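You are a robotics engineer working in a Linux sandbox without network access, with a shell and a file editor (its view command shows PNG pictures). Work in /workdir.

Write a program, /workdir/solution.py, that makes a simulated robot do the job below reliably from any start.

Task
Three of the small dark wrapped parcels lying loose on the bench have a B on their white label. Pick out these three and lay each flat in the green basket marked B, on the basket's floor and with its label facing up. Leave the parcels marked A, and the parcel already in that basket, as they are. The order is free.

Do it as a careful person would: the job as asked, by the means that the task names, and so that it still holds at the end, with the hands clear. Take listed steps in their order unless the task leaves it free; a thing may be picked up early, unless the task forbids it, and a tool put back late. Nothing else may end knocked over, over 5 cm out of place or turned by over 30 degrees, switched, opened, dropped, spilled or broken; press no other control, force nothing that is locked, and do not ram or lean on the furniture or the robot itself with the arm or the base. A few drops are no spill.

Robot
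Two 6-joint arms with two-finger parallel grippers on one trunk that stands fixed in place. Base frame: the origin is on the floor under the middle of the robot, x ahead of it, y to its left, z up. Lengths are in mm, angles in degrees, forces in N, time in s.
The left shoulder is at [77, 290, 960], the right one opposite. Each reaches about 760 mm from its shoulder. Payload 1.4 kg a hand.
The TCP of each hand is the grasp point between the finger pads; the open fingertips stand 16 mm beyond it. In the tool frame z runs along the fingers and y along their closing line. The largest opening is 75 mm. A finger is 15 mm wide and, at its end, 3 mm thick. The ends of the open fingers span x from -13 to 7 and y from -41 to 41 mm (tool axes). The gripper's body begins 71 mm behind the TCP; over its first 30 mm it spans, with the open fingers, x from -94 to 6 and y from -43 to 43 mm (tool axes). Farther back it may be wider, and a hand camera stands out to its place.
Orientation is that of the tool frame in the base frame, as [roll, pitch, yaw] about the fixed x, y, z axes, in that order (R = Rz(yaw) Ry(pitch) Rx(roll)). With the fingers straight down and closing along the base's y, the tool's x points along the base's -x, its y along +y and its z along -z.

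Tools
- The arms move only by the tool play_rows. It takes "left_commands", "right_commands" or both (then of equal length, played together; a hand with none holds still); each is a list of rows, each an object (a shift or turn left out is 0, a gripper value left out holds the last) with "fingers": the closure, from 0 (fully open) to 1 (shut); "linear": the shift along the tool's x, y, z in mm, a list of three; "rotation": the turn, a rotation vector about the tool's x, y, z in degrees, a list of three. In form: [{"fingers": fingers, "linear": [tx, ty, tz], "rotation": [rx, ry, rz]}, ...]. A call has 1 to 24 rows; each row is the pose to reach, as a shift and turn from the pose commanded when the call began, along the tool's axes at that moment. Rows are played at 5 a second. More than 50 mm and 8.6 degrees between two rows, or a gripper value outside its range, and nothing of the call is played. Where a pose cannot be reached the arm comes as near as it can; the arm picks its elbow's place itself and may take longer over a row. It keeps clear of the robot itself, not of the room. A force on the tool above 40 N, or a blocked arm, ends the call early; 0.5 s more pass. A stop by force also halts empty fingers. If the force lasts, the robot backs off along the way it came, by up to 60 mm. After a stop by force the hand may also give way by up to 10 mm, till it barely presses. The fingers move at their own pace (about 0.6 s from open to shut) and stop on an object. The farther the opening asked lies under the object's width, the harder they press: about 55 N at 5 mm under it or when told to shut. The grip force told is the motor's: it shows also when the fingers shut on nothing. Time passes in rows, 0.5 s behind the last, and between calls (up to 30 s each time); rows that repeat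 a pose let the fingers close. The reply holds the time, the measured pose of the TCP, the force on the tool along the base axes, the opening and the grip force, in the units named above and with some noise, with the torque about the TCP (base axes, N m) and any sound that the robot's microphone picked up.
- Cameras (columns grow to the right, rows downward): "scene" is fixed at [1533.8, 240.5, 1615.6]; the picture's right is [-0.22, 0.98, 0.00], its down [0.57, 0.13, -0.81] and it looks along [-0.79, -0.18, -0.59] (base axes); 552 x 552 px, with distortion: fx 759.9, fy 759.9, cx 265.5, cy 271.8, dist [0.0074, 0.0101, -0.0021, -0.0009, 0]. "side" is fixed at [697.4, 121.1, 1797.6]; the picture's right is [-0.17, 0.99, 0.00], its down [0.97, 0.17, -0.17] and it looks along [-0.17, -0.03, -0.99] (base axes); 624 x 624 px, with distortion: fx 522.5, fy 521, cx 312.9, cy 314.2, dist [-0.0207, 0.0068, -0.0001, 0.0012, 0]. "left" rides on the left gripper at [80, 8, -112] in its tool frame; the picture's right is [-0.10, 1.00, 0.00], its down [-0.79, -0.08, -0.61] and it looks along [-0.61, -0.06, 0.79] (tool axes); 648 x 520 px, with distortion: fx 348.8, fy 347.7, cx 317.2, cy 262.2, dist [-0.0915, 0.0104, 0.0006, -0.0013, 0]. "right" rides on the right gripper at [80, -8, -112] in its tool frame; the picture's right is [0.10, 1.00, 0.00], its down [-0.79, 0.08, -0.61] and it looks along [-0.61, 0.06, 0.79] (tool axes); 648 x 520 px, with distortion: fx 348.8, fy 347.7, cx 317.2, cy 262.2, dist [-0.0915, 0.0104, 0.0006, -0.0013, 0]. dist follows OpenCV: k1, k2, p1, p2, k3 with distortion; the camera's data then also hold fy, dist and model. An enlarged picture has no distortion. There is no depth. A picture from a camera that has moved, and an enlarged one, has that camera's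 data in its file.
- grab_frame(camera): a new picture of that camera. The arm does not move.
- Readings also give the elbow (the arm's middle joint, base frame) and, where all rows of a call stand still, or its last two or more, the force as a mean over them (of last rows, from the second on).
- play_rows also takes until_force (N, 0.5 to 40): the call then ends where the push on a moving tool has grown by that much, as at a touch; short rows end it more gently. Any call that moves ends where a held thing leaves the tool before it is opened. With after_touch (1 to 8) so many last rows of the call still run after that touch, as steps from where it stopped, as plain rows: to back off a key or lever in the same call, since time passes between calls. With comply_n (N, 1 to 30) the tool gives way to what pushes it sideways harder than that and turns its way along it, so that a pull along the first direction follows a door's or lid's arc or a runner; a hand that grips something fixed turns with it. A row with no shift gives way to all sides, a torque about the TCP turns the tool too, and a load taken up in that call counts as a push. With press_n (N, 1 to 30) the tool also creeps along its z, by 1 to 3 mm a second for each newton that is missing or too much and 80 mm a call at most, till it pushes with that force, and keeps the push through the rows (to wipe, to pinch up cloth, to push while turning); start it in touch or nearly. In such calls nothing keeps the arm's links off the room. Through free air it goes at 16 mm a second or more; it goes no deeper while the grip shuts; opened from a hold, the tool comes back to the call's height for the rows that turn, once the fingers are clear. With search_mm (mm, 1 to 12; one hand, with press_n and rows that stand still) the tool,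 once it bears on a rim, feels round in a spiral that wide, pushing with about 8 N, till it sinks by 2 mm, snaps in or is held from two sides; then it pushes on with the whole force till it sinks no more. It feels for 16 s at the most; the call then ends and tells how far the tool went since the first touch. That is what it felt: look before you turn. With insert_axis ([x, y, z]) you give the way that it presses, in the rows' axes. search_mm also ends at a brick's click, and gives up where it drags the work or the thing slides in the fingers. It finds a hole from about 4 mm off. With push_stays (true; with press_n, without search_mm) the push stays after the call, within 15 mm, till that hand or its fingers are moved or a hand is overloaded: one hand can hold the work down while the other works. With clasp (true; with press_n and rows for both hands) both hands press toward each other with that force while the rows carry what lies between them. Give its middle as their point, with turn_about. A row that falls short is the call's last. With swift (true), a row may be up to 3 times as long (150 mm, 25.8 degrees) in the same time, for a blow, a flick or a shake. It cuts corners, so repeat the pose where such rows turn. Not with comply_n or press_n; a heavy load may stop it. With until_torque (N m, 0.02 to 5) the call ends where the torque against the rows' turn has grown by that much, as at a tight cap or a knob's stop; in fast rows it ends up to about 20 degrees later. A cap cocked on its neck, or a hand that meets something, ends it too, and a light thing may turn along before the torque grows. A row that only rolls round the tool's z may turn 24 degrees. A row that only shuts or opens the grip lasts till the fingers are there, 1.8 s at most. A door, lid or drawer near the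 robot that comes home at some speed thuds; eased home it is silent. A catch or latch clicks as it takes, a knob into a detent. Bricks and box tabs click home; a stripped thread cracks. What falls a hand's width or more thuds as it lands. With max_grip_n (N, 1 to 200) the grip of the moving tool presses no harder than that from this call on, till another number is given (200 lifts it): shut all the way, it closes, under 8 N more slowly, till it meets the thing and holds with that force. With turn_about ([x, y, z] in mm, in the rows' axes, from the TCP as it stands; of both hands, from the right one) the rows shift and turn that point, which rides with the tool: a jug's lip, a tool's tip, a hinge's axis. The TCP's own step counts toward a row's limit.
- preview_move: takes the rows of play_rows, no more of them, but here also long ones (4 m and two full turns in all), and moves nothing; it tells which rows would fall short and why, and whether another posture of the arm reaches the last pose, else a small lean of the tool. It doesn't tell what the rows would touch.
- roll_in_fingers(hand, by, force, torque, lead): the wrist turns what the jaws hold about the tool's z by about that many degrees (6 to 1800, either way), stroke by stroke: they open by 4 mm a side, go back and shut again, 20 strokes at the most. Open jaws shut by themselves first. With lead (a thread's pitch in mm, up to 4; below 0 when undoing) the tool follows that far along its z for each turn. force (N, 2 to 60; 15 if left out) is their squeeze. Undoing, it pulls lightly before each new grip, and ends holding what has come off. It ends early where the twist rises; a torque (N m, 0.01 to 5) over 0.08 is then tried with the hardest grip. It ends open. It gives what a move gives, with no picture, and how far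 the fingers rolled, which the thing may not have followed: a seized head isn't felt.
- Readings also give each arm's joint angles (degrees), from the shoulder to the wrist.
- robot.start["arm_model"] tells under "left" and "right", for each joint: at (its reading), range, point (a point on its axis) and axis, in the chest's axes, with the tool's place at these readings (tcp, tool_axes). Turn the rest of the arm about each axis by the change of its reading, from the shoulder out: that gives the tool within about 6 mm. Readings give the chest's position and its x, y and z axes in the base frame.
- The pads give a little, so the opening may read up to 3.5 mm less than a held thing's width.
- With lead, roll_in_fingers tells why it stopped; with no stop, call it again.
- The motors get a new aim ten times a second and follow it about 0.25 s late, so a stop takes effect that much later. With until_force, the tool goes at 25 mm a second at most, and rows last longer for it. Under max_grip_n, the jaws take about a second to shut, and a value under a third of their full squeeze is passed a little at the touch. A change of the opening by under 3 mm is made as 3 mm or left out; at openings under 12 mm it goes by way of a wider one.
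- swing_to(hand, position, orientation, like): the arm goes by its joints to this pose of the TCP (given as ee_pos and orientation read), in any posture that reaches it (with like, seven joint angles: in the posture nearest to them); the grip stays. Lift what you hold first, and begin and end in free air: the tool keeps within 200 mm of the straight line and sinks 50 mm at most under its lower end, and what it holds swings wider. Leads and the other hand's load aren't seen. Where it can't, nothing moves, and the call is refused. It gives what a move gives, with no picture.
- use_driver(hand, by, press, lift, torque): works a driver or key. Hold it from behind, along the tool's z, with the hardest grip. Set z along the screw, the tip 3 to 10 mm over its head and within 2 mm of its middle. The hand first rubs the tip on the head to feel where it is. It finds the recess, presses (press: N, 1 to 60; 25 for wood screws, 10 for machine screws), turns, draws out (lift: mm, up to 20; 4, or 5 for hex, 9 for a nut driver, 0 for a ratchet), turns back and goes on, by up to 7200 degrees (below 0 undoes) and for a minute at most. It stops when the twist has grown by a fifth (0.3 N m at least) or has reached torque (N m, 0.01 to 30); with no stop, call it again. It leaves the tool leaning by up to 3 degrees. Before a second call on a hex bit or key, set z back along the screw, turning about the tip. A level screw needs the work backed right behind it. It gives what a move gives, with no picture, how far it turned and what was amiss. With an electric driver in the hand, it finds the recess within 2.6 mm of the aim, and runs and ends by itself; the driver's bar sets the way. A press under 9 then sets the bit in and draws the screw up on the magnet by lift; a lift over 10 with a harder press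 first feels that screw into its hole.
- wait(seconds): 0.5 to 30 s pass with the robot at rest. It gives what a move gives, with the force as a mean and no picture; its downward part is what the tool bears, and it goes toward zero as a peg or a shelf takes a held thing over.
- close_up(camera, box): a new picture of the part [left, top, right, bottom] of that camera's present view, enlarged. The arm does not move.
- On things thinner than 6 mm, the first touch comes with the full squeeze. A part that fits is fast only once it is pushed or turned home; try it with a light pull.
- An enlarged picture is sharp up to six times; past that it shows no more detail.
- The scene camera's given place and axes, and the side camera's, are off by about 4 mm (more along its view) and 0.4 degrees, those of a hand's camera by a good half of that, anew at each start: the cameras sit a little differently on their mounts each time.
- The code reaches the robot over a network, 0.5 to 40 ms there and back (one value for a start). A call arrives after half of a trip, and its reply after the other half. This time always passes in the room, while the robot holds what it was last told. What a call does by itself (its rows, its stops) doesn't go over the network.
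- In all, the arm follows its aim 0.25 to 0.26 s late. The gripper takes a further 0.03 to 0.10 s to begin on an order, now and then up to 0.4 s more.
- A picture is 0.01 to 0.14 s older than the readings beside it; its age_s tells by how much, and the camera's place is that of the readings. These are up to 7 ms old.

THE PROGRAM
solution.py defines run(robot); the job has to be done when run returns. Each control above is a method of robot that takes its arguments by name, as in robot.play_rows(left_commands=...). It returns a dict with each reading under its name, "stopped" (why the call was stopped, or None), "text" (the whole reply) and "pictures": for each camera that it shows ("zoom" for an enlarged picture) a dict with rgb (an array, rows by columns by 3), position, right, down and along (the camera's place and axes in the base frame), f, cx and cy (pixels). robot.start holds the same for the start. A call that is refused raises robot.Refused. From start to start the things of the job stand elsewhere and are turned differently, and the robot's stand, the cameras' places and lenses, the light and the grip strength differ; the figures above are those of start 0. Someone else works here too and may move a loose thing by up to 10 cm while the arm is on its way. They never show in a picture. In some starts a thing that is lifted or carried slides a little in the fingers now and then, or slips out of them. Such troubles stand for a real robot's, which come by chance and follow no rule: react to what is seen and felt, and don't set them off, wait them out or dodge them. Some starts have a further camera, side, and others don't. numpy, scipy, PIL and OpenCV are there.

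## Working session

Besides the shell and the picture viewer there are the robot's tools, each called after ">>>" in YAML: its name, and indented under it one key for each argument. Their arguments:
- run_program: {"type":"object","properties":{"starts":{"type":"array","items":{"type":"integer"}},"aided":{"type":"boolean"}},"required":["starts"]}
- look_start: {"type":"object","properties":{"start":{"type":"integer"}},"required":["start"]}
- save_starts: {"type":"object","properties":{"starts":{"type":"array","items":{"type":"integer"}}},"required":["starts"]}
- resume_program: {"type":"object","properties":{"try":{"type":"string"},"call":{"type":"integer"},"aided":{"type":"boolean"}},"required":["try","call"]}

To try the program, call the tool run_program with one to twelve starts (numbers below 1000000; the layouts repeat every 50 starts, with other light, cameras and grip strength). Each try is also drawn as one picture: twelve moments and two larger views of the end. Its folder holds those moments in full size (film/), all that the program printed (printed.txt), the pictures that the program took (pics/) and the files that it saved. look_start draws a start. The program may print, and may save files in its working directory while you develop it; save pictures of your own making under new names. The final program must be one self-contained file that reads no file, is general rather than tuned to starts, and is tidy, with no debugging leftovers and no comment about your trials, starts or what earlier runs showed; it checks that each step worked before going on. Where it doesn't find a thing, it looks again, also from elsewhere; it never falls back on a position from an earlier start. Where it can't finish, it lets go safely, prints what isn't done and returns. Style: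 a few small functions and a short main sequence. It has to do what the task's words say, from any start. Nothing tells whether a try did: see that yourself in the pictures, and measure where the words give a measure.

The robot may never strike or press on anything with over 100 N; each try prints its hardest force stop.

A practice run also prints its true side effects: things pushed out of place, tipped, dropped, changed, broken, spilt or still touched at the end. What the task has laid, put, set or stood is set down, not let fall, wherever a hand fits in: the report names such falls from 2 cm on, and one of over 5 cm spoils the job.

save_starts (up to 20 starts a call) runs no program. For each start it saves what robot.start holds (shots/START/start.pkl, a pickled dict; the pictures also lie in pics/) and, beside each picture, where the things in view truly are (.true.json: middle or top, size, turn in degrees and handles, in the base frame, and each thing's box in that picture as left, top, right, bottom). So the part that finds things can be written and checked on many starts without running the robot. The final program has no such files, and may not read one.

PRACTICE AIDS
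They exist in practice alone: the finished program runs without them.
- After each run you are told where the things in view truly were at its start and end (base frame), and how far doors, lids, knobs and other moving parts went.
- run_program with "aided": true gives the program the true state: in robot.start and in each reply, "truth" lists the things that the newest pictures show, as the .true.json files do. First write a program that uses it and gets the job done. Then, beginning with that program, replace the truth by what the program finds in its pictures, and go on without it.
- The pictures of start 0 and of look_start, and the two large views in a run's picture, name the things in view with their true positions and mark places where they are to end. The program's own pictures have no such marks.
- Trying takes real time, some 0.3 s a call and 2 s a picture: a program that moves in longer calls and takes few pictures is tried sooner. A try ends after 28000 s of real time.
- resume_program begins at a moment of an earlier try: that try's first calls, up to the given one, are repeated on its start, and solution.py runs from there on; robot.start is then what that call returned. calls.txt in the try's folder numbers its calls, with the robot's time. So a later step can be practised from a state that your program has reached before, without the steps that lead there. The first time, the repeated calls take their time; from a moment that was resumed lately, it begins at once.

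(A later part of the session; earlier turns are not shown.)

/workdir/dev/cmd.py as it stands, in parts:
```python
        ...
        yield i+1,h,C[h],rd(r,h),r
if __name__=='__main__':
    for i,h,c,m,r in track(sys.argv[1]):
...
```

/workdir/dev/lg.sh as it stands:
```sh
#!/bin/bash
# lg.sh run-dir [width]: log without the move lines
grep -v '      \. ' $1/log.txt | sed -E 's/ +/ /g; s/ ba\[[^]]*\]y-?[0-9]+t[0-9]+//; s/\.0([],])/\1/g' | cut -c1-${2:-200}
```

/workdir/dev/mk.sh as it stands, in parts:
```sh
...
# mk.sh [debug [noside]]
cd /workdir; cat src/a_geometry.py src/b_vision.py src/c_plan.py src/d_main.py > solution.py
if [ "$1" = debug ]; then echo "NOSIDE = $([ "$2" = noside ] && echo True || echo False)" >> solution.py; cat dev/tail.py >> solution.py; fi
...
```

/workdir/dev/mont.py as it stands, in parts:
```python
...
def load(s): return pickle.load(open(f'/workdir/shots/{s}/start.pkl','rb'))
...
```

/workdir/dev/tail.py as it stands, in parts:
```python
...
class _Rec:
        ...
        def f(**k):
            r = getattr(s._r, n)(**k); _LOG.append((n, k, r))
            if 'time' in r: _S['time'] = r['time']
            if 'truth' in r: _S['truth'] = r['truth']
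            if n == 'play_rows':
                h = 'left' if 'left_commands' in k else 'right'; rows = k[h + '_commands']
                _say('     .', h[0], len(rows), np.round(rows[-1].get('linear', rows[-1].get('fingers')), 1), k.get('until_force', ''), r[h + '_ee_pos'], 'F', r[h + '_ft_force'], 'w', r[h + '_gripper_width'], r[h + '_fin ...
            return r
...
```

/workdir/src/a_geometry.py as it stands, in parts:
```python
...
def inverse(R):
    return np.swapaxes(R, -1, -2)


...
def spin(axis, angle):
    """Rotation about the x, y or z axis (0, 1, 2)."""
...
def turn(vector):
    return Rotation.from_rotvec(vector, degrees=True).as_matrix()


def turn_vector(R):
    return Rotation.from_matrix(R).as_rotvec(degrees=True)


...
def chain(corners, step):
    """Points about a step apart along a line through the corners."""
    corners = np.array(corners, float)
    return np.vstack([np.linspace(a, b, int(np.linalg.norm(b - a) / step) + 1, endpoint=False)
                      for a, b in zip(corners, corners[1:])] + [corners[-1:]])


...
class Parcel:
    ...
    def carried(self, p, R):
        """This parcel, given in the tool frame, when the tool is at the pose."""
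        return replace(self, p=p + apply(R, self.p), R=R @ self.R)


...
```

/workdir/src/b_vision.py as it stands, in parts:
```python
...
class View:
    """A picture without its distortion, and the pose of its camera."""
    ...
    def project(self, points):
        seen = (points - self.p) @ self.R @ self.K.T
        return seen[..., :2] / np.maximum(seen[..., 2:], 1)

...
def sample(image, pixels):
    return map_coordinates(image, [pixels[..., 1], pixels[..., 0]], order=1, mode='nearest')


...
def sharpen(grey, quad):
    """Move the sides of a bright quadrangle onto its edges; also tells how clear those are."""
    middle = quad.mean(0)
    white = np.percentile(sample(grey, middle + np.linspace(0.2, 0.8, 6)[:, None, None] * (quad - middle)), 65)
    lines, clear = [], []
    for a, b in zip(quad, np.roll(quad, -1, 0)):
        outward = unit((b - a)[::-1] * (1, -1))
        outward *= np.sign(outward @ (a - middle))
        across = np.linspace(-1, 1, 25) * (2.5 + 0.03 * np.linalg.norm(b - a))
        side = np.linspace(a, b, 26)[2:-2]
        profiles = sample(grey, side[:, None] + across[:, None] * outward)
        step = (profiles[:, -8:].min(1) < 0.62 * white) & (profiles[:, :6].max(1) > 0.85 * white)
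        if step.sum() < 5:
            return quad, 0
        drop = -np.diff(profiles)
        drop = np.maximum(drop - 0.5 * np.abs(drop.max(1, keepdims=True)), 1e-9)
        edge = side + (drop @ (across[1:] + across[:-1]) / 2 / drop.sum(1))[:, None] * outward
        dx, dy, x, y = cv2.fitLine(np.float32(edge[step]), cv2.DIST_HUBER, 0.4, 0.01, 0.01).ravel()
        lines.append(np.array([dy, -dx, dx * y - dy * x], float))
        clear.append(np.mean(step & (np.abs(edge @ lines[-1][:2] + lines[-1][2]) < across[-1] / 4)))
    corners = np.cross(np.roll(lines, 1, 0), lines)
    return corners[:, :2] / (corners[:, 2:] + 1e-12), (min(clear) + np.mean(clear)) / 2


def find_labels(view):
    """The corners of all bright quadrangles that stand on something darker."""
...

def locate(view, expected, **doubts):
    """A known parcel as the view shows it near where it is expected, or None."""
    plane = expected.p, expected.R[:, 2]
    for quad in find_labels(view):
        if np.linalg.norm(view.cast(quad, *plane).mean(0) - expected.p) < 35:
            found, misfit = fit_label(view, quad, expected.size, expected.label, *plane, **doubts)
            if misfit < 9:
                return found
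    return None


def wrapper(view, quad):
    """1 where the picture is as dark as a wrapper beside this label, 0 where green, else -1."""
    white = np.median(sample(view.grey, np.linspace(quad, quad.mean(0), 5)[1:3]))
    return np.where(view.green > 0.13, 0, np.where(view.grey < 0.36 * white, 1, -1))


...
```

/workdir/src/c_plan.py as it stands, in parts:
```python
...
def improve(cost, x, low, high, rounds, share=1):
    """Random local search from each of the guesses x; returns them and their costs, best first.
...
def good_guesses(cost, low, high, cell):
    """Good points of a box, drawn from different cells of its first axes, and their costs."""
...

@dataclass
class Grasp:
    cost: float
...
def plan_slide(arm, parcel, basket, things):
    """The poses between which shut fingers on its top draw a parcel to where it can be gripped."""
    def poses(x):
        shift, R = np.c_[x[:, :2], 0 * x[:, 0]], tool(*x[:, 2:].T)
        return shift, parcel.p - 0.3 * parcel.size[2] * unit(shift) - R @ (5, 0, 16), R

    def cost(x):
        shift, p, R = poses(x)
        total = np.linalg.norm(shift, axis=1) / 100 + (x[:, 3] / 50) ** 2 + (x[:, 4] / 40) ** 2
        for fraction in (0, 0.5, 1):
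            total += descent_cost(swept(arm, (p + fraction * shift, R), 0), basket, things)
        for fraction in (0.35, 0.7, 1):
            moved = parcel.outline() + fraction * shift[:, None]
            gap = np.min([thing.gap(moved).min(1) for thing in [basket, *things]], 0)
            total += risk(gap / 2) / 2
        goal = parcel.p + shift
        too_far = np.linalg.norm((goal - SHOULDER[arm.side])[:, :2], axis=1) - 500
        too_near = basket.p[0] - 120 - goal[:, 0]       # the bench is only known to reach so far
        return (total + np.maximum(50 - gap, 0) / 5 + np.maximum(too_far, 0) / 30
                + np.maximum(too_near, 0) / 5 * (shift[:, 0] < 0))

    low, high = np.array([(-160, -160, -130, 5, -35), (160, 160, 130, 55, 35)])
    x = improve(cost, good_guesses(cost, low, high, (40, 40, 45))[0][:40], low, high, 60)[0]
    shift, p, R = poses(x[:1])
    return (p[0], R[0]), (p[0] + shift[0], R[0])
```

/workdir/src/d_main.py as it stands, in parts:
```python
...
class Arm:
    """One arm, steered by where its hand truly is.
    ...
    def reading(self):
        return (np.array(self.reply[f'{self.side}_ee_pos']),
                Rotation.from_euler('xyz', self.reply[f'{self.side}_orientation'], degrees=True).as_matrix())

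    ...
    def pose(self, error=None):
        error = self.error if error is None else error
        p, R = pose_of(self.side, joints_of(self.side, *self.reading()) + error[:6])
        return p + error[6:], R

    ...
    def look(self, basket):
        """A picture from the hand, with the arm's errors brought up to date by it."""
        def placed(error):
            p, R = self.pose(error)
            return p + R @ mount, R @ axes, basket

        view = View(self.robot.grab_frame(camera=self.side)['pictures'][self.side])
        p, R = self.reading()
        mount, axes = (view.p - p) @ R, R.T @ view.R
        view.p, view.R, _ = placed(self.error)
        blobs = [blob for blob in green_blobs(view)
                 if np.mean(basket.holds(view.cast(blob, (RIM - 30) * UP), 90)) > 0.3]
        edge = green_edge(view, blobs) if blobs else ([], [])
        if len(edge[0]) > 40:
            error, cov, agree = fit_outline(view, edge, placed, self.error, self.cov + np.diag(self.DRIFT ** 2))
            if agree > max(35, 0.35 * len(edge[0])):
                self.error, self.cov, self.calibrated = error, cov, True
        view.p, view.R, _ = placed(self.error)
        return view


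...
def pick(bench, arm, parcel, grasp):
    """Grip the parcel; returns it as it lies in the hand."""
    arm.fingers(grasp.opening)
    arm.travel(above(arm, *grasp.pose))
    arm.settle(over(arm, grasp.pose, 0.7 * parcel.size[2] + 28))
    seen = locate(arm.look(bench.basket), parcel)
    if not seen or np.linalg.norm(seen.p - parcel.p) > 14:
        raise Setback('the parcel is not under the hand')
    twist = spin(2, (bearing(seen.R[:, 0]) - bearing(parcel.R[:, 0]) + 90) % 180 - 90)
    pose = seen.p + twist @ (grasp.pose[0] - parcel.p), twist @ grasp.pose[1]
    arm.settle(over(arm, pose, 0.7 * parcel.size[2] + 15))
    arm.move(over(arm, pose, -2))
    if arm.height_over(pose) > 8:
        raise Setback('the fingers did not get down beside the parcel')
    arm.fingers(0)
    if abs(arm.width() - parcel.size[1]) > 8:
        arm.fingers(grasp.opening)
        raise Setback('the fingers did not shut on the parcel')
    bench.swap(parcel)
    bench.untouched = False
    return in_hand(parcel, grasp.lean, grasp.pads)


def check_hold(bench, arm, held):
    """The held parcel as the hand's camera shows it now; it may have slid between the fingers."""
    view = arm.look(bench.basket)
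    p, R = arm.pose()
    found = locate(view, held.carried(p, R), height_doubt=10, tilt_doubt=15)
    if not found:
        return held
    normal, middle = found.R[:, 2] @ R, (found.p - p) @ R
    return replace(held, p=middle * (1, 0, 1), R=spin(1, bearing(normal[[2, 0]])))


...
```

>>> run_program:
  starts: [2,0,7]
  aided: true

```text
start 2: the program ran to its end; ended at 183 s after 120 calls; force stops 0; side effects: none; picture: runs/008_start2/film.png
truly, at the start (base frame, mm): 8 by 4 by 2 cm boxed parcel middle [444.0, 211.0, 762.0], turned -153.0 degrees; basket middle [540.0, -20.0, 800.0], turned -90.0 degrees; 9 by 6 by 3 cm bundled parcel middle [505.0, 330.0, 767.0], turned 114.0 degrees; 11 by 5 by 4 cm bundled parcel middle [452.0, -324.0, 771.0], turned 155.0 degrees; unsealed soft mailer middle [470.0, 568.0, 765.0], turned -90.0 degrees; 13 by 7 by 5 cm bundled parcel middle [625.0, 16.0, 778.0], turned -90.0 degrees
truly, at the end (base frame, mm): 8 by 4 by 2 cm boxed parcel middle [455.0, -78.0, 765.0], turned 89.0 degrees; basket middle [540.0, -20.0, 800.0], turned -90.0 degrees; 9 by 6 by 3 cm bundled parcel middle [462.0, 22.0, 770.0], turned 87.0 degrees; 11 by 5 by 4 cm bundled parcel middle [526.0, -56.0, 775.0], turned -102.0 degrees; unsealed soft mailer middle [470.0, 568.0, 765.0], turned -90.0 degrees; 13 by 6 by 4 cm bundled parcel middle [626.0, -441.0, 772.0], turned -62.0 degrees
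truly, parts that move: parcel counter add key slides from 0 (shut) to 2 (open) mm: -0 at the start, -0 to -0 on the way, -0 at the end; parcel counter clear key slides from 0 (shut) to 2 (open) mm: -0 at the start, -0 to -0 on the way, -0 at the end; label printer print key slides from 0 (shut) to 2 (open) mm: -0 at the start, -0 to -0 on the way, -0 at the end; label printer power key slides from 0 (shut) to 2 (open) mm: -0 at the start, -0 to -0 on the way, -0 at the end; label printer lid turns from 0 (shut) to 105 (open) degrees: -0 at the start, -0 to -0 on the way, -0 at the end; top pedestal drawer slides from 0 (shut) to 455 (open) mm: 0 at the start, 0 to 0 on the way, 0 at the end
Trying again: the left hand was stopped.
All parcels lie in the basket.

start 0: the program ran to its end; ended at 209 s after 151 calls; force stops 0; side effects: none; picture: runs/008_start0/film.png
truly, at the start (base frame, mm): 8 by 4 by 2 cm boxed parcel middle [511.0, 343.0, 762.0], turned 163.0 degrees; basket middle [640.0, -20.0, 800.0], turned -90.0 degrees; 9 by 6 by 3 cm bundled parcel middle [696.0, 297.0, 767.0], turned -115.0 degrees; 11 by 5 by 4 cm bundled parcel middle [480.0, -337.0, 771.0], turned 144.0 degrees
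truly, at the end (base frame, mm): 8 by 4 by 2 cm boxed parcel middle [556.0, -89.0, 765.0], turned 165.0 degrees; basket middle [640.0, -20.0, 800.0], turned -90.0 degrees; 9 by 6 by 3 cm bundled parcel middle [696.0, 297.0, 767.0], turned -115.0 degrees; 11 by 5 by 4 cm bundled parcel middle [480.0, -337.0, 771.0], turned 144.0 degrees; unsealed soft mailer middle [570.0, 568.0, 765.0], turned -90.0 degrees
truly, parts that move: parcel counter add key slides from 0 (shut) to 2 (open) mm: -0 at the start, -0 to -0 on the way, -0 at the end; parcel counter clear key slides from 0 (shut) to 2 (open) mm: -0 at the start, -0 to -0 on the way, -0 at the end; label printer print key slides from 0 (shut) to 2 (open) mm: -0 at the start, -0 to -0 on the way, -0 at the end; label printer power key slides from 0 (shut) to 2 (open) mm: -0 at the start, -0 to -0 on the way, -0 at the end; label printer lid turns from 0 (shut) to 105 (open) degrees: -0 at the start, -0 to -0 on the way, -0 at the end; top pedestal drawer slides from 0 (shut) to 455 (open) mm: 0 at the start, 0 to 0 on the way, 0 at the end
Trying again: the parcel is not under the hand.
Trying again: a parcel is not where it was.
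Trying again: the parcel is not under the hand.
Trying again: the parcel is not under the hand.
Trying again: the parcel is not under the hand.
Trying again: the parcel is not under the hand.
Trying again: the parcel is not under the hand.
Trying again: the parcel is not under the hand.
Trying again: the parcel is not under the hand.
Trying again: the parcel is not under the hand.
Trying again: the parcel is not under the hand.
Not done: 2 parcels are not seen to lie flat in the basket.

start 7: the program ran to its end; ended at 300 s after 178 calls; force stops 0; side effects: none; picture: runs/008_start7/film.png
truly, at the start (base frame, mm): 8 by 4 by 2 cm boxed parcel middle [509.0, 103.0, 762.0], turned -5.0 degrees; basket middle [640.0, -70.0, 800.0], turned -90.0 degrees; 9 by 6 by 3 cm bundled parcel middle [610.0, 132.0, 767.0], turned 58.0 degrees; 11 by 5 by 4 cm bundled parcel middle [461.0, -353.0, 771.0], turned -57.0 degrees; unsealed soft mailer middle [570.0, 518.0, 765.0], turned -90.0 degrees
truly, at the end (base frame, mm): 8 by 4 by 2 cm boxed parcel middle [537.0, -119.0, 765.0], turned -5.0 degrees; basket middle [640.0, -70.0, 800.0], turned -90.0 degrees; 9 by 6 by 3 cm bundled parcel middle [556.0, -33.0, 770.0], turned 2.0 degrees; 11 by 5 by 4 cm bundled parcel middle [627.0, -101.0, 775.0], turned 75.0 degrees; unsealed soft mailer middle [570.0, 518.0, 765.0], turned -90.0 degrees
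truly, parts that move: parcel counter add key slides from 0 (shut) to 2 (open) mm: -0 at the start, -0 to -0 on the way, -0 at the end; parcel counter clear key slides from 0 (shut) to 2 (open) mm: -0 at the start, -0 to -0 on the way, -0 at the end; label printer print key slides from 0 (shut) to 2 (open) mm: -0 at the start, -0 to -0 on the way, -0 at the end; parcel scale tare button slides from 0 (shut) to 2 (open) mm: -0 at the start, -0 to -0 on the way, -0 at the end
Trying again: the parcel is not under the hand.
Trying again: the parcel is not under the hand.
Trying again: the parcel is not under the hand.
Trying again: the parcel is not under the hand.
Trying again: the parcel is not under the hand.
Trying again: the parcel is not under the hand.
All parcels lie in the basket.
```

```bash
cd /workdir; dev/lg.sh runs/008_start2 170 | grep -v ' look \| note ' | head -30; grep -B3 -A3 'stopped' runs/008_start2/log.txt | sed -E 's/ +/ /g' | cut -c1-260 | head -12; echo; dev/lg.sh runs/008_start0 170 | grep -v ' note \|handle_next' | sed -n 5,42p
```

```text
 14 18 survey B[545.4 -19.5] <resident 131 [624.8 10.9 801.2] y-92 t0> <loose 109 [ 455.7 -326. 790.9] y155 t0> <loose 86 [509.5 330.7 784.5] y114 t0> <loose 78 [445.9 20
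 16 21 plan_layout cost 2.4 grasp 0.3 [436.6 205.9 780.2] [25.7 15. 0. ] open 70.0 slot [-83.1 -51.2 -90.8 20.6 0.5] [3s]
 21 31 locate <loose 78 [446.6 208. 775.8] y27 t4> 
 24 36 pick 8 [446, 208, 762]y-153t0 9 [505, 330, 767]y114t0 11[452, -324, 771]y155t0 [14s]
 28 44 locate NONE 
 28 44 check_hold was [-6.8 0. 2. ] -165 now [-6.8 0. 2. ] -165 UNSEEN 
 36 54 place [463.3 -64.6 778.8] <released 78 [462.2 -70.5 777. ] y-91 t0> 8 [455, -78, 765]y89t0 9 [505, 330, 767]y114t0 11[452, -324, 771]y155t0 8 [792, -234, 761]y-56t
 36 54 handle_next [48s]
 42 64 survey B[545.4 -19.5] <resident 131 [624.8 10.9 801.2] y-92 t0> <loose 109 [ 455.7 -326. 790.9] y155 t0> <loose 86 [514. 334.7 780.1] y118 t0> <settled 78 [457.2 -
 44 67 plan_layout cost 1.1 grasp 0.7 [506.8 338.4 775.8] [-66.1 20. 0. ] open 75.0 slot [-76.9 43.8 -90.8 19.8 -1.8] 
 49 76 locate <loose 86 [507.3 334.2 781.1] y-66 t1> 
 52 81 pick 8 [455, -78, 765]y89t0 9 [503, 329, 767]y114t0 11[452, -324, 771]y155t0 [13s]
 54 85 !! place the left hand was stopped 8 [455, -78, 765]y89t0 9 [461, 355, 767]y131t0 11[452, -324, 771]y155t0
 57 92 !! handle_next the left hand was stopped 8 [455, -78, 765]y89t0 9 [447, 361, 767]y122t0 11[452, -324, 771]y155t0
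 66 102 survey B[545.4 -19.5] <resident 131 [624.8 10.9 801.2] y-92 t0> <settled 78 [457.1 -74.3 776. ] y-91 t0> <loose 109 [ 457. -324.5 789.9] y156 t0> <loose 86 [449.8
 68 103 plan_layout cost 1.1 grasp 0.6 [446.7 369.9 776.1] [-59.2 20. 0. ] open 75.0 slot [-80.5 42.3 -93.2 20.3 -2.3] 
 72 112 locate <loose 86 [447.6 366.3 781. ] y-59 t1> 
 75 117 pick 8 [455, -78, 765]y89t0 9 [445, 361, 767]y121t0 11[452, -324, 771]y155t0 [14s]
 79 124 locate <loose 86 [468.6 25.8 936. ] y-94 t12> 
 79 124 check_hold was [-9.5 0. -4.5] -160 now [-7.1 -0. -4.5] -161 
 86 133 place [468.5 27.8 780.8] <released 86 [465.1 23. 787. ] y-93 t0> 8 [455, -78, 765]y89t0 9 [462, 22, 770]y87t0 11[452, -324, 771]y155t0 8 [792, -234, 761]y-56t0 [2
 86 133 handle_next [45s]
 91 141 survey B[545.4 -19.5] <resident 131 [624.8 10.9 801.2] y-92 t0> <loose 109 [ 457. -324.5 789.9] y156 t0> <settled 86 [467.1 23.2 786.1] y-93 t0> <settled 78 [457.
 93 144 plan_layout cost 0.4 grasp 0.2 [ 448.9 -322.7 777.2] [-25.3 20. 0. ] open 75.0 slot [-15.7 -34.1 77.7 20.6 1. ] 
 99 151 locate <loose 109 [ 455.8 -325.9 791.7] y155 t1> 
 104 158 pick 8 [455, -78, 765]y89t0 9 [462, 22, 770]y87t0 11[452, -323, 771]y155t0 11[688, -375, 779]y-143t18 11[732, -414, 763]y-133t0 8 [792, -234, 761]y-56t0 [15s]
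 108 166 locate NONE 
 108 166 check_hold was [-11.6 0. -10.4] -160 now [-11.6 0. -10.4] -160 UNSEEN 
 115 175 place [529.4 -61. 778.9] <released 109 [529.6 -53.6 796. ] y78 t0> 8 [455, -78, 765]y89t0 9 [462, 22, 770]y87t0 11[526, -56, 775]y-102t0 8 [792, -234, 761]y-56t0
 115 175 handle_next [48s]
 52 81 . l 3 1.0 [498.0, 336.6, 770.8] F [-3.0, -0.5, 0.3] w 56.5 18.1 
 52 81 pick 8 [455.0, -78.0, 765.0]y89t0 ba[540.0, -20.0, 800.0]y-90t0 9 [503.0, 329.0, 767.0]y114t0 11[452.0, -324.0, 771.0]y155t0 [13s]
 53 83 . l 6 [-10.6 -2.2 -36. ] [493.7, 336.4, 797.9] F [5.2, 0.4, -3.2] w 56.5 17.8 
 54 85 . l 6 [ -34.1 1.7 -105.7] [496.3, 336.5, 904.3] F [-2.6, -0.2, 0.3] w 41.4 0.1 stopped in row 6 (left hand): the held thing left the tool; the commanded pose is now the measured one 
 54 85 !! place the left hand was stopped 8 [455.0, -78.0, 765.0]y89t0 ba[540.0, -20.0, 800.0]y-90t0 9 [461.0, 355.0, 767.0]y131t0 11[452.0, -324.0, 771.0]y155t0
 55 86 . l 1 [ -9.7 4.8 -15. ] [499.6, 334.9, 913.2] F [6.9, 0.4, 0.0] w 29.4 0.1 
 56 91 . l 23 [ 53. -17.4 144. ] [507.8, 333.3, 776.2] F [-3.2, -0.3, 2.4] w 0.0 0.1 
 57 92 . l 3 0.0 [506.0, 333.0, 774.2] F [-4.9, -0.7, 0.9] w 74.9 0.0 
 57 92 !! handle_next the left hand was stopped 8 [455.0, -78.0, 765.0]y89t0 ba[540.0, -20.0, 800.0]y-90t0 9 [447.0, 361.0, 767.0]y122t0 11[452.0, -324.0, 771.0]y155t0
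 58 94 . l 7 [-16.3 1.4 -44. ] [504.4, 333.3, 808.5] F [1.3, 0.7, -1.7] w 74.9 0.0 
 59 96 . l 6 [ -34.3 1.8 -101.9] [501.9, 332.3, 913.5] F [-1.0, 0.6, -2.9] w 74.9 0.1 
 60 99 . l 14 [ 185.7 -161.8 -185.7] [248.0, 477.8, 1008.7] F [4.6, 4.0, 3.1] w 74.9 0.0 

 17 25 look left d[-0.6 0.2 -0.6] err[ 0.7 0.3 -0.1 -0.2 -0.1 -4.6 1.9 -2.7 0.1] agree (41, 63) 
 17 25 survey B[647.3 -23.2] <resident 131 [727.4 6.6 800.1] y90 t0> <loose 109 [ 483.6 -343.5 793.4] y144 t0> <loose 86 [698.1 297. 786.2] y65 t0> <loose 78 [509.6 339.5
 19 26 look left d[ 0. -0.2 0.1] err[ 0.7 0.3 -0.1 -0.1 -0.1 -4.6 1.9 -2.7 0.1] agree (40, 69) 
 19 26 plan_layout cost 4.4 grasp 0.3 [502.7 341.7 773. ] [-17.3 25. 0. ] open 70.0 slot [-88.6 64.9 9.7 27.1 7.8] [3s]
 24 36 look left d[-0.2 2. -1.1] err[ 1. 0.4 0. -0.3 0.2 -4.5 1.7 -2. -0.4] agree (38, 49) 
 24 36 locate NONE 
 24 36 !! pick the parcel is not under the hand 8 [504, 260, 762]y162t0 9 [696, 297, 767]y-115t0 11[480, -337, 771]y144t0
 24 36 survey B[647.3 -23.2] <resident 131 [727.4 6.6 800.1] y90 t0> <loose 109 [ 483.6 -343.5 793.4] y144 t0> <loose 86 [698.1 297. 786.2] y65 t0> <loose 78 [509.9 339.5
 28 40 look left d[-0.4 1. 0.4] err[ 1.1 0.3 0. -0.4 0.2 -4.5 1.1 -1.9 -0.3] agree (43, 60) 
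 30 42 look left d[-0.6 -0. -0.2] err[ 1.1 0.3 0.1 -0.4 0.2 -4.4 0.8 -1.9 -0.4] agree (48, 68) 
 32 43 look left d[0.2 0.5 0.7] err[ 1.1 0.2 0.1 -0.4 0.2 -4.4 0.8 -1.7 -0.2] agree (89, 114) 
 32 43 survey B[647.3 -23.2] <resident 131 [727.4 6.6 800.1] y90 t0> <loose 109 [ 483.6 -343.5 793.4] y144 t0> <loose 86 [698.1 297. 786.2] y65 t0> <loose 78 [502.6 256.4
 34 44 look left d[-0.2 0.2 0.1] err[ 1.1 0.2 0.1 -0.4 0.1 -4.4 0.7 -1.6 -0.2] agree (89, 112) 
 34 44 plan_layout cost 5.9 grasp 0.9 [495. 259.3 772.1] [-18.6 30. 0. ] open 70.0 slot [-92.5 -68.8 -15.6 31. -15.9] [3s]
 40 54 look left d[ 0.2 -0.7 -1.5] err[ 1.1 0.1 0.3 -0.8 0.2 -4.3 0.3 -1.8 -1.6] agree (56, 103) 
 40 54 locate <loose 78 [501.4 259.5 772.9] y-18 t3> 
 44 59 pick 8 [502, 256, 762]y161t0 9 [696, 297, 767]y-115t0 11[480, -337, 771]y144t0 [15s]
 48 65 look left d[ 0.9 -1.4 -2.3] err[ 1. 0.3 0.5 -1.1 0.3 -4.2 1.3 -2.5 -1.3] agree (76, 153) 
 48 65 locate NONE 
 48 65 check_hold was [-7.5 0. 2.3] -150 now [-7.5 0. 2.3] -150 UNSEEN 
 56 75 place [550.9 -88.2 777.1] <released 78 [555. -92.3 777. ] y-15 t0> 8 [556, -89, 765]y165t0 9 [696, 297, 767]y-115t0 11[480, -337, 771]y144t0 11[788, -375, 779]y-14
 62 85 survey B[647.3 -23.2] <resident 131 [727.4 6.6 800.1] y90 t0> <loose 109 [ 483.6 -343.5 793.4] y144 t0> <loose 86 [698.1 297. 786.2] y65 t0> <settled 78 [556.4 -95
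 64 87 look right d[ 0.3 -0.7 0.2] err[-1.2 -0.5 0.1 -0.7 -2.6 -2.3 -0. -4.2 0.3] agree (62, 93) 
 64 87 plan_layout cost 2.4 grasp 0.3 [ 477.9 -338.8 779.2] [-35.8 25. 0. ] open 75.0 slot [-12.2 -28.2 93.4 25.2 -20. ] 
 70 96 look right d[0. 0. 0.] err[-1.2 -0.5 0.1 -0.7 -2.6 -2.3 -0. -4.2 0.3] agree None 
 70 96 locate NONE 
 70 96 !! pick the parcel is not under the hand 8 [556, -89, 765]y165t0 9 [696, 297, 767]y-115t0 11[480, -337, 771]y144t0 11[788, -375, 779]y-143t18 11[832, -414, 763]y-1
 70 96 survey B[647.3 -23.2] <resident 131 [727.4 6.6 800.1] y90 t0> <loose 86 [698.1 297. 786.2] y65 t0> <settled 78 [556.4 -95.2 773.4] y164 t0> <loose 109 [ 484.1 -343
 74 101 look right d[-0.2 0.4 -0.2] err[-1.1 -0.4 0.1 -0.6 -2.5 -2.3 -0.1 -4.3 0.3] agree (62, 85) 
 74 101 plan_layout cost 2.4 grasp 0.3 [ 478.3 -339.3 778.5] [-36. 25. 0.] open 75.0 slot [-12.2 -28.2 93.4 25.2 -20. ] 
 80 110 look right d[0. 0. 0.] err[-1.1 -0.4 0.1 -0.6 -2.5 -2.3 -0.1 -4.3 0.3] agree None 
 80 110 locate <loose 109 [ 501.5 -354.9 788.7] y145 t17> 
 80 110 !! pick the parcel is not under the hand 8 [556, -89, 765]y165t0 9 [696, 297, 767]y-115t0 11[480, -337, 771]y144t0 11[788, -375, 779]y-143t18 11[832, -414, 763]y-
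 80 110 survey B[647.3 -23.2] <resident 131 [727.4 6.6 800.1] y90 t0> <loose 86 [698.1 297. 786.2] y65 t0> <settled 78 [556.4 -95.2 773.4] y164 t0> <loose 109 [ 484.4 -34
 84 115 look right d[ 0.2 -0.4 0.1] err[-1.1 -0.4 0. -0.6 -2.5 -2.4 -0. -4.5 0.3] agree (62, 87) 
 84 115 plan_layout cost 2.4 grasp 0.3 [ 478.6 -339.3 778.3] [-36. 25. 0.] open 75.0 slot [-12.2 -28.2 93.4 25.2 -20. ] 
 90 123 look right d[0. 0. 0.] err[-1.1 -0.4 0. -0.6 -2.5 -2.4 -0. -4.5 0.3] agree None 
 90 123 locate NONE 
```

```bash
cd /workdir && dev/lg.sh runs/008_start7 170 | grep -v ' note \|handle_next\| look \|survey' | head -50
```

```text
 18 26 plan_layout cost 5.6 grasp 0.9 [ 456.9 -347. 773.6] [-56.8 30. 0. ] open 75.0 slot [ -6.3 -39.1 85.9 29.3 -17.2] 
 23 36 locate NONE 
 23 36 !! pick the parcel is not under the hand 8 [509, 103, 762]y-5t0 9 [610, 132, 767]y58t0 11[461, -353, 771]y-57t0 11[788, -425, 779]y-143t18 11[832, -464, 763]y-133t
 27 41 plan_layout cost 6.1 grasp 0.9 [ 456.9 -347.6 773.4] [-56.8 30. 0. ] open 75.0 slot [ -6.6 -39.5 87.2 29.6 -17.1] [3s]
 32 50 locate NONE 
 32 50 !! pick the parcel is not under the hand 8 [509, 103, 762]y-5t0 9 [610, 132, 767]y58t0 11[461, -353, 771]y-57t0 11[788, -425, 779]y-143t18 11[832, -464, 763]y-133t
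 36 56 plan_layout cost 5.6 grasp 0.9 [ 456.5 -347.6 774.3] [-56.6 30. 0. ] open 75.0 slot [ -6.3 -39.1 85.9 29.3 -17.2] [3s]
 42 66 locate NONE 
 42 66 !! pick the parcel is not under the hand 8 [509, 103, 762]y-5t0 9 [610, 132, 767]y58t0 11[461, -353, 771]y-57t0 11[788, -425, 779]y-143t18 11[832, -464, 763]y-133t
 46 71 plan_layout cost 5.8 grasp 0.3 [ 456.6 -347.7 774.7] [-56.6 25. 0. ] open 75.0 slot [ -6.6 -26.7 92.2 25.2 -17.1] [3s]
 52 82 locate NONE 
 52 82 !! pick the parcel is not under the hand 8 [509, 103, 762]y-5t0 9 [610, 132, 767]y58t0 11[461, -353, 771]y-57t0 11[788, -425, 779]y-143t18 11[832, -464, 763]y-133t
 56 87 plan_layout cost 5.4 grasp 0.9 [ 456.8 -347.6 773.6] [-56.5 30. 0. ] open 75.0 slot [-15. -38.2 82.2 31.6 -10.5] [3s]
 62 97 locate NONE 
 62 97 !! pick the parcel is not under the hand 8 [509, 103, 762]y-5t0 9 [610, 132, 767]y58t0 11[461, -353, 771]y-57t0 11[788, -425, 779]y-143t18 11[832, -464, 763]y-133t
 66 102 plan_layout cost 6.7 grasp 0.9 [ 456.7 -347.6 774.1] [-56.8 30. 0. ] open 75.0 slot [ -9.7 -37.5 84.9 28. -18.4] [3s]
 72 113 locate NONE 
 72 113 !! pick the parcel is not under the hand 8 [509, 103, 762]y-5t0 9 [610, 132, 767]y58t0 11[461, -353, 771]y-57t0 11[788, -425, 779]y-143t18 11[832, -464, 763]y-133
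 76 118 plan_layout cost 6.0 grasp 0.3 [ 457.3 -348.2 776.4] [-56.5 10. 0. ] open 75.0 slot [-15.6 -31.1 76.1 14.1 -20. ] [3s]
 82 128 locate <loose 109 [ 459. -351.5 787.9] y123 t1> 
 86 135 pick 8 [509, 103, 762]y-5t0 9 [610, 132, 767]y58t0 11[459, -354, 771]y-57t0 11[788, -425, 779]y-143t18 11[832, -464, 763]y-133t0 8 [892, -284, 761]y-56t0 [17s]
 90 143 locate <loose 109 [562.8 -92. 944.5] y-103 t20> 
 90 143 check_hold was [ -8.8 0. -11.2] -170 now [ -7.4 -0. -15.7] -171 
 98 153 place [ 616.1 -104.3 788.8] <released 109 [624.4 -99.4 796. ] y78 t0> 8 [509, 103, 762]y-5t0 9 [610, 132, 767]y58t0 11[627, -101, 775]y75t0 8 [892, -284, 761]y-56
 105 165 plan_slide [511. 104.7 791.5] -> [511.1 213.7 791.5] [ -1.5 11.1 -11.9] 
 111 183 slide 8 [507, 200, 762]y-4t0 9 [610, 132, 767]y58t0 11[627, -101, 775]y75t0 [20s]
 115 187 plan_layout cost 6.7 grasp 1.5 [499.1 207. 772. ] [-4. 35. 0.] open 70.0 slot [-98.6 -49. -4.7 32.4 -19.2] 
 121 196 locate <loose 78 [506.8 206.1 770.3] y-4 t1> 
 124 203 pick 8 [508, 206, 762]y-4t0 9 [610, 132, 767]y58t0 11[627, -101, 775]y75t0 [17s]
 128 208 locate NONE 
 128 208 check_hold was [-7.8 0. 2.5] -145 now [-7.8 0. 2.5] -145 UNSEEN 
 134 220 place [ 538.9 -114.7 781.4] <released 78 [ 541.4 -117.6 777. ] y-6 t0> 8 [537, -119, 765]y-5t0 9 [610, 132, 767]y58t0 11[627, -101, 775]y75t0 8 [892, -284, 761]y
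 142 234 plan_slide [614.3 135.3 798.3] -> [549. 171.7 798.3] [ 38.9 12.8 -20.6] 
 150 253 slide 8 [537, -119, 765]y-5t0 9 [539, 162, 767]y58t0 11[627, -101, 775]y75t0 [19s]
 154 258 plan_layout cost 2.2 grasp 1.5 [531.6 158.3 773.6] [50.9 25. 0. ] open 75.0 slot [-85.7 33.6 -3.7 28.9 -5.2] 
 159 267 locate <loose 86 [536.5 163.4 781.4] y59 t2> 
 162 272 pick 8 [537, -119, 765]y-5t0 9 [540, 161, 767]y58t0 11[627, -101, 775]y75t0 [14s]
 166 279 locate NONE 
 166 279 check_hold was [-10.3 0. -4.2] -155 now [-10.3 0. -4.2] -155 UNSEEN 
 173 291 place [548.5 -33.7 778.2] <released 86 [554. -35. 787.] y-3 t0> 8 [537, -119, 765]y-5t0 9 [556, -33, 770]y2t0 11[627, -101, 775]y75t0 8 [892, -284, 761]y-56t0 [3
```

```bash
cd /workdir && cat > dev/pv.py <<'E'
# pv.py out cols run:call ... : montage of logged pictures with the labels found
import sys,pickle; sys.path.insert(0,'/workdir')
import numpy as np,cv2,solution as S
cache={}
def pic(run,call):
    if run not in cache: cache[run]=pickle.load(open(f'/workdir/runs/{run}/log.pkl','rb'))[1]
    r=cache[run][call-1][2]; return list(r['pictures'].values())[0]
if __name__=='__main__':
    cols=int(sys.argv[1]); crop=sys.argv[2]=='crop'; ims=[]
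    for a in sys.argv[3:]:
        run,c=a.split(':'); p=pic(run,int(c)); v=S.View(p)
        im=p['rgb'] if 'dist' not in p else cv2.undistort(p['rgb'],v.K,np.array(p['dist'],float))
        im=(255*(im/255.)**0.7).astype(np.uint8).copy()
        for q in S.find_labels(v): cv2.polylines(im,[np.int32(q*8)],True,(255,0,0),1,cv2.LINE_AA,3)
        if crop: im=im[0:330,150:470].copy()
        else: im=cv2.resize(im,(520,int(520*im.shape[0]/im.shape[1])),interpolation=cv2.INTER_AREA)
        cv2.putText(im,a,(4,14),0,.45,(255,255,0),1); ims.append(im)
    H=max(i.shape[0] for i in ims); ims=[np.pad(i,((0,H-i.shape[0]),(0,0),(0,0))) for i in ims]
    while len(ims)%cols: ims.append(0*ims[0])
    cv2.imwrite('/workdir/dev/v1.png',np.vstack([np.hstack(ims[i:i+cols]) for i in range(0,len(ims),cols)])[...,::-1])
E
python dev/pv.py 4 crop 008_start0:70 008_start0:80 008_start7:23 008_start7:82 008_start2:28 008_start2:108 008_start0:48 008_start7:128 008_start7:166 007_start1:101 007_start1:162 008_start2:79
```

```text
(no output)
```

View /workdir/dev/v1.png

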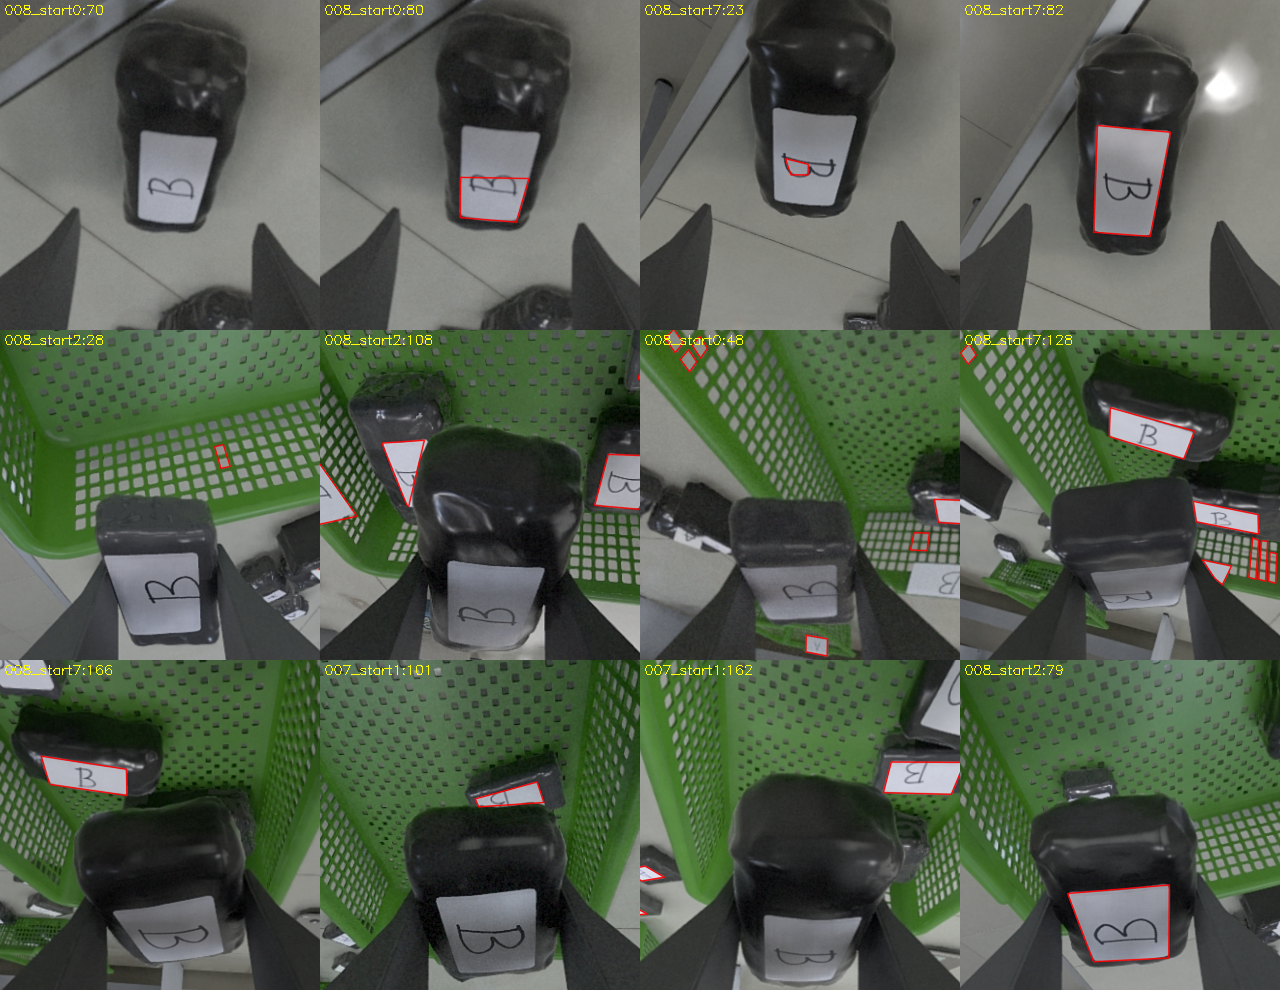

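```bash
cd /workdir && python - <<'E'
b=open('src/b_vision.py').read()
old=b[b.index('def locate('):b.index('def wrapper(')]
new='''def locate(view, expected, leeway):
    """A known parcel as its label's edges show it, or None.

    The leeway is how far it may be from the expected pose, along and about its own axes.
    """
    def parcel(x):
        return replace(expected, p=expected.p + x[..., :3] @ expected.R.T, R=expected.R @ turn(x[..., 3:]))

    def contrast(x):
        moved = parcel(x)
        points = moved.p[:, None, None] + rings @ inverse(moved.R)[:, None]
        bright = sample(brightness, view.project(points))
        return np.tanh((bright[:, :3] - bright[:, 3:]) / 0.6).mean((1, 2))

    brightness, leeway = np.log(cv2.GaussianBlur(view.grey, (0, 0), 0.7) + 5), np.array(leeway, float)
    square = chain([(-1, -1, 0), (1, -1, 0), (1, 1, 0), (-1, 1, 0), (-1, -1, 0)], 0.22)
    rings = np.array([square * (*np.divide(expected.label, 2) + out, 0) for out in (-0.7, -2, -4, 0.7, 2, 4)])
    x = minimise(lambda x: 0.03 * np.sum((x / leeway) ** 2, 1) - contrast(x), -leeway, leeway, (5, 5))
    return parcel(x) if contrast(x[None])[0] > 0.45 else None


'''
b=b.replace(old,new)
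b=b.replace("""        step = (profiles[:, -8:].min(1) < 0.62 * white) & (profiles[:, :6].max(1) > 0.85 * white)
""","""        paper = profiles[:, :6].max(1)
        step = (profiles[:, -8:].min(1) < 0.62 * paper) & (paper > 0.6 * white)
""")
open('src/b_vision.py','w').write(b)
c=open('src/c_plan.py').read()
c=c.replace('''@dataclass
class Grasp''','''def minimise(cost, low, high, cell):
    return improve(cost, good_guesses(cost, low, high, cell)[0][:40], low, high, 100, 0.6)[0][0]


@dataclass
class Grasp''')
c=c.replace('''    x = improve(cost, good_guesses(cost, low, high, (40, 40, 45))[0][:40], low, high, 60)[0]
    shift, p, R = poses(x[:1])
''','''    shift, p, R = poses(minimise(cost, low, high, (40, 40, 45))[None])
''')
open('src/c_plan.py','w').write(c)
d=open('src/d_main.py').read()
d=d.replace("seen = locate(arm.look(bench.basket), parcel)\n    if not seen or np.linalg.norm(seen.p - parcel.p) > 14:","seen = locate(arm.look(bench.basket), parcel, (16, 16, 8, 3, 3, 10))\n    if not seen:")
d=d.replace("locate(view, held.carried(p, R), height_doubt=10, tilt_doubt=15)","locate(view, held.carried(p, R), (20, 6, 15, 8, 20, 6))")
open('src/d_main.py','w').write(d)
E
dev/mk.sh
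cat > dev/t_loc.py <<'E'
# replay logged locate() calls from log.txt
import sys,re,pickle,time; sys.path.insert(0,'/workdir'); sys.path.insert(0,'/workdir/dev')
import numpy as np,cv2,solution as S
from pv import pic,cache
np.set_printoptions(suppress=True,precision=1,linewidth=200)
F={s[0]:(s,l) for s,l in S.LOOSE_FORMATS}
num=lambda s:np.array([float(x) for x in re.findall(r'-?\d+\.?\d*',s)])
ims=[]
for run in sys.argv[1:]:
    lines=open(f'/workdir/runs/{run}/log.txt').read().split('\n'); St,L=pickle.load(open(f'/workdir/runs/{run}/log.pkl','rb'))
    known=[]
    for i,l in enumerate(lines):
        if ' note ' in l or ' survey ' in l:
            for m in re.finditer(r'<loose (\d+) \[([^]]*)\] y(-?\d+)',l): known.append((int(m[1]),num(m[2]),float(m[3])))
        if 'plan_layout' in l:
            g=num(l.split('grasp')[1]); tgt=min(known[::-1],key=lambda k:np.linalg.norm(k[1][:2]-g[1:3])//25)
        if ' locate ' in l:
            c=int(l.split()[0]); lk=lines[i-1]; side=lk.split()[3]; err=num(lk.split('err')[1].split('agree')[0])
            class R: start=L[c-2][2]
            arm=S.Arm(R,side); arm.error=err
            v=S.View(pic(run,c)); p,Rr=arm.reading(); mount,axes=(v.p-p)@Rr,Rr.T@v.R
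            p,Rr=arm.pose(); v.p,v.R=p+Rr@mount,Rr@axes
            size,label=F[tgt[0]]
            if 'check_hold' in lines[i+1]:
                w=num(lines[i+1].split('was')[1]); exp=S.Parcel(w[:3],S.spin(1,w[3]),size,label).carried(p,Rr); lee=(20,6,15,8,20,6); kind='hand'
            else: exp=S.Parcel(tgt[1],S.spin(2,tgt[2]),size,label); lee=(16,16,8,3,3,10); kind='hover'
            t=time.time(); f=S.locate(v,exp,lee)
            print(run,c,kind,size[0],'NONE' if f is None else f'{(f.p-exp.p)@exp.R} {S.turn_vector(exp.R.T@f.R)}',f'{time.time()-t:.1f}s')
            im=cv2.cvtColor((255*(v.grey/255.)**0.7).astype(np.uint8),cv2.COLOR_GRAY2BGR)
            for q,col in((exp,(255,128,0)),(f,(0,0,255))):
                if q: cv2.polylines(im,[np.int32(v.project(q.p+(np.array([(-1,-1,0),(1,-1,0),(1,1,0),(-1,1,0)])*(*label,0)/2)@q.R.T)*8)],True,col,1,cv2.LINE_AA,3)
            m=np.int32(v.project(exp.p)); im=np.pad(im,((100,100),(100,100),(0,0)))[m[1]+10:m[1]+190,m[0]+10:m[0]+190].copy(); cv2.putText(im,f'{run[9:]}:{c}',(2,12),0,.4,(0,255,255)); ims.append(im)
while len(ims)%7: ims.append(0*ims[0])
cv2.imwrite('/workdir/dev/v1.png',np.vstack([np.hstack(ims[i:i+7]) for i in range(0,len(ims),7)]))
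E
python dev/t_loc.py 007_start1 008_start2 008_start0 008_start7
```

```text
1020 solution.py
007_start1 29 hover 78 [ 1.2 -0.3 -0.7] [0.3 0.7 0. ] 0.2s
007_start1 41 hand 78 [1.3 3.6 1.4] [-3.2 -1.2 -0.6] 0.1s
007_start1 88 hover 86 [ 3.5 -1.  -0.9] [-0.1  0.5 -0.4] 0.2s
007_start1 101 hand 86 [0.  0.4 1.8] [-2.7 -0.4 -0.1] 0.2s
007_start1 148 hover 109 [ 2.1  0.5 -3.7] [ 0.4 -1.2 -0.1] 0.2s
007_start1 162 hand 109 [ 3.3 -0.2  0.6] [-2.5 -1.6 -1. ] 0.2s
008_start2 21 hover 78 [ 3.5 -2.5 -5.1] [ 1.1 -0.6  1. ] 0.2s
008_start2 28 hand 78 [ 0.2 -4.1  4.8] [ 4.1 -1.   1.3] 0.1s
008_start2 49 hover 86 [5.6 1.1 0.2] [ 0.1 -0.4 -0. ] 0.2s
008_start2 72 hover 86 [ 4.8  0.9 -1.1] [ 0.5  0.7 -0.5] 0.2s
008_start2 79 hand 86 [-0.8 -1.4 -2.1] [ 0.  -1.3  0.6] 0.1s
008_start2 99 hover 109 [ 0.4 -0.1  1.7] [ 0.7  0.4 -0.6] 0.2s
008_start2 108 hand 109 [-0.6  0.6 -2.7] [ 0.2 -1.2  0.3] 0.1s
008_start0 24 hover 78 NONE 0.2s
008_start0 40 hover 78 [ 3.5 -2.6 -0.1] [-1.2  1.2  0.5] 0.2s
008_start0 48 hand 78 [-0.7 -5.7  2.5] [-0.1 -1.7 -1.2] 0.1s
008_start0 70 hover 109 [-1.5  0.7 -0.3] [ 1.3  0.6 -0.4] 0.2s
008_start0 80 hover 109 [ 3.2 -0.1  1.9] [ 0.4 -0.3  0.2] 0.2s
008_start0 90 hover 109 [-0.4 -0.2 -0.4] [ 0.9  0.8 -0.2] 0.2s
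008_start0 100 hover 109 [ 0.8 -0.2  0.9] [0.5 0.6 0. ] 0.2s
008_start0 110 hover 109 [ 1.2 -0.5  0.5] [ 0.6 -0.5  0.7] 0.2s
008_start0 120 hover 109 [1.  0.1 1.1] [ 0.8  0.1 -0.1] 0.2s
008_start0 130 hover 109 [-0.3 -0.8 -0.1] [ 0.2  1.3 -0.2] 0.2s
008_start0 139 hover 109 [-1.1 -0.  -1. ] [-0.4  1.1 -0.7] 0.2s
008_start0 148 hover 109 [ 0.6 -0.5 -0.1] [-0.4  0.6 -0.1] 0.2s
008_start7 23 hover 109 [ 4.1  0.5 -0.7] [-0.4  1.3  0.8] 0.2s
008_start7 32 hover 109 [ 5.2 -0.1 -0.2] [0.1 1.3 0.9] 0.2s
008_start7 42 hover 109 [ 7.2 -0.6 -0.1] [0.2 0.6 1. ] 0.2s
008_start7 52 hover 109 [ 6.  -0.6 -0.3] [0.5 0.8 1. ] 0.2s
008_start7 62 hover 109 [ 5.1 -0.9 -0.7] [-0.2  1.2 -0.3] 0.2s
008_start7 72 hover 109 [ 5.  -0.3 -0.8] [0.2 1.  0.8] 0.2s
008_start7 82 hover 109 [4.7 0.4 0.6] [-0.3  0.7 -0.6] 0.2s
008_start7 90 hand 109 [-5.4 -2.8  6.7] [ 1.1  0.4 -0.2] 0.1s
008_start7 121 hover 78 [ 2.8 -0.8 -5.8] [-1.3 -0.4 -0.4] 0.2s
008_start7 128 hand 78 [-11.9   4.2   4.5] [0.9 1.5 3.5] 0.1s
008_start7 159 hover 86 [-1.7 -0.5  0.5] [-1.   0.1  0. ] 0.2s
008_start7 166 hand 86 [-1.9  1.9  1.2] [-1.9  0.6  5.7] 0.1s
```

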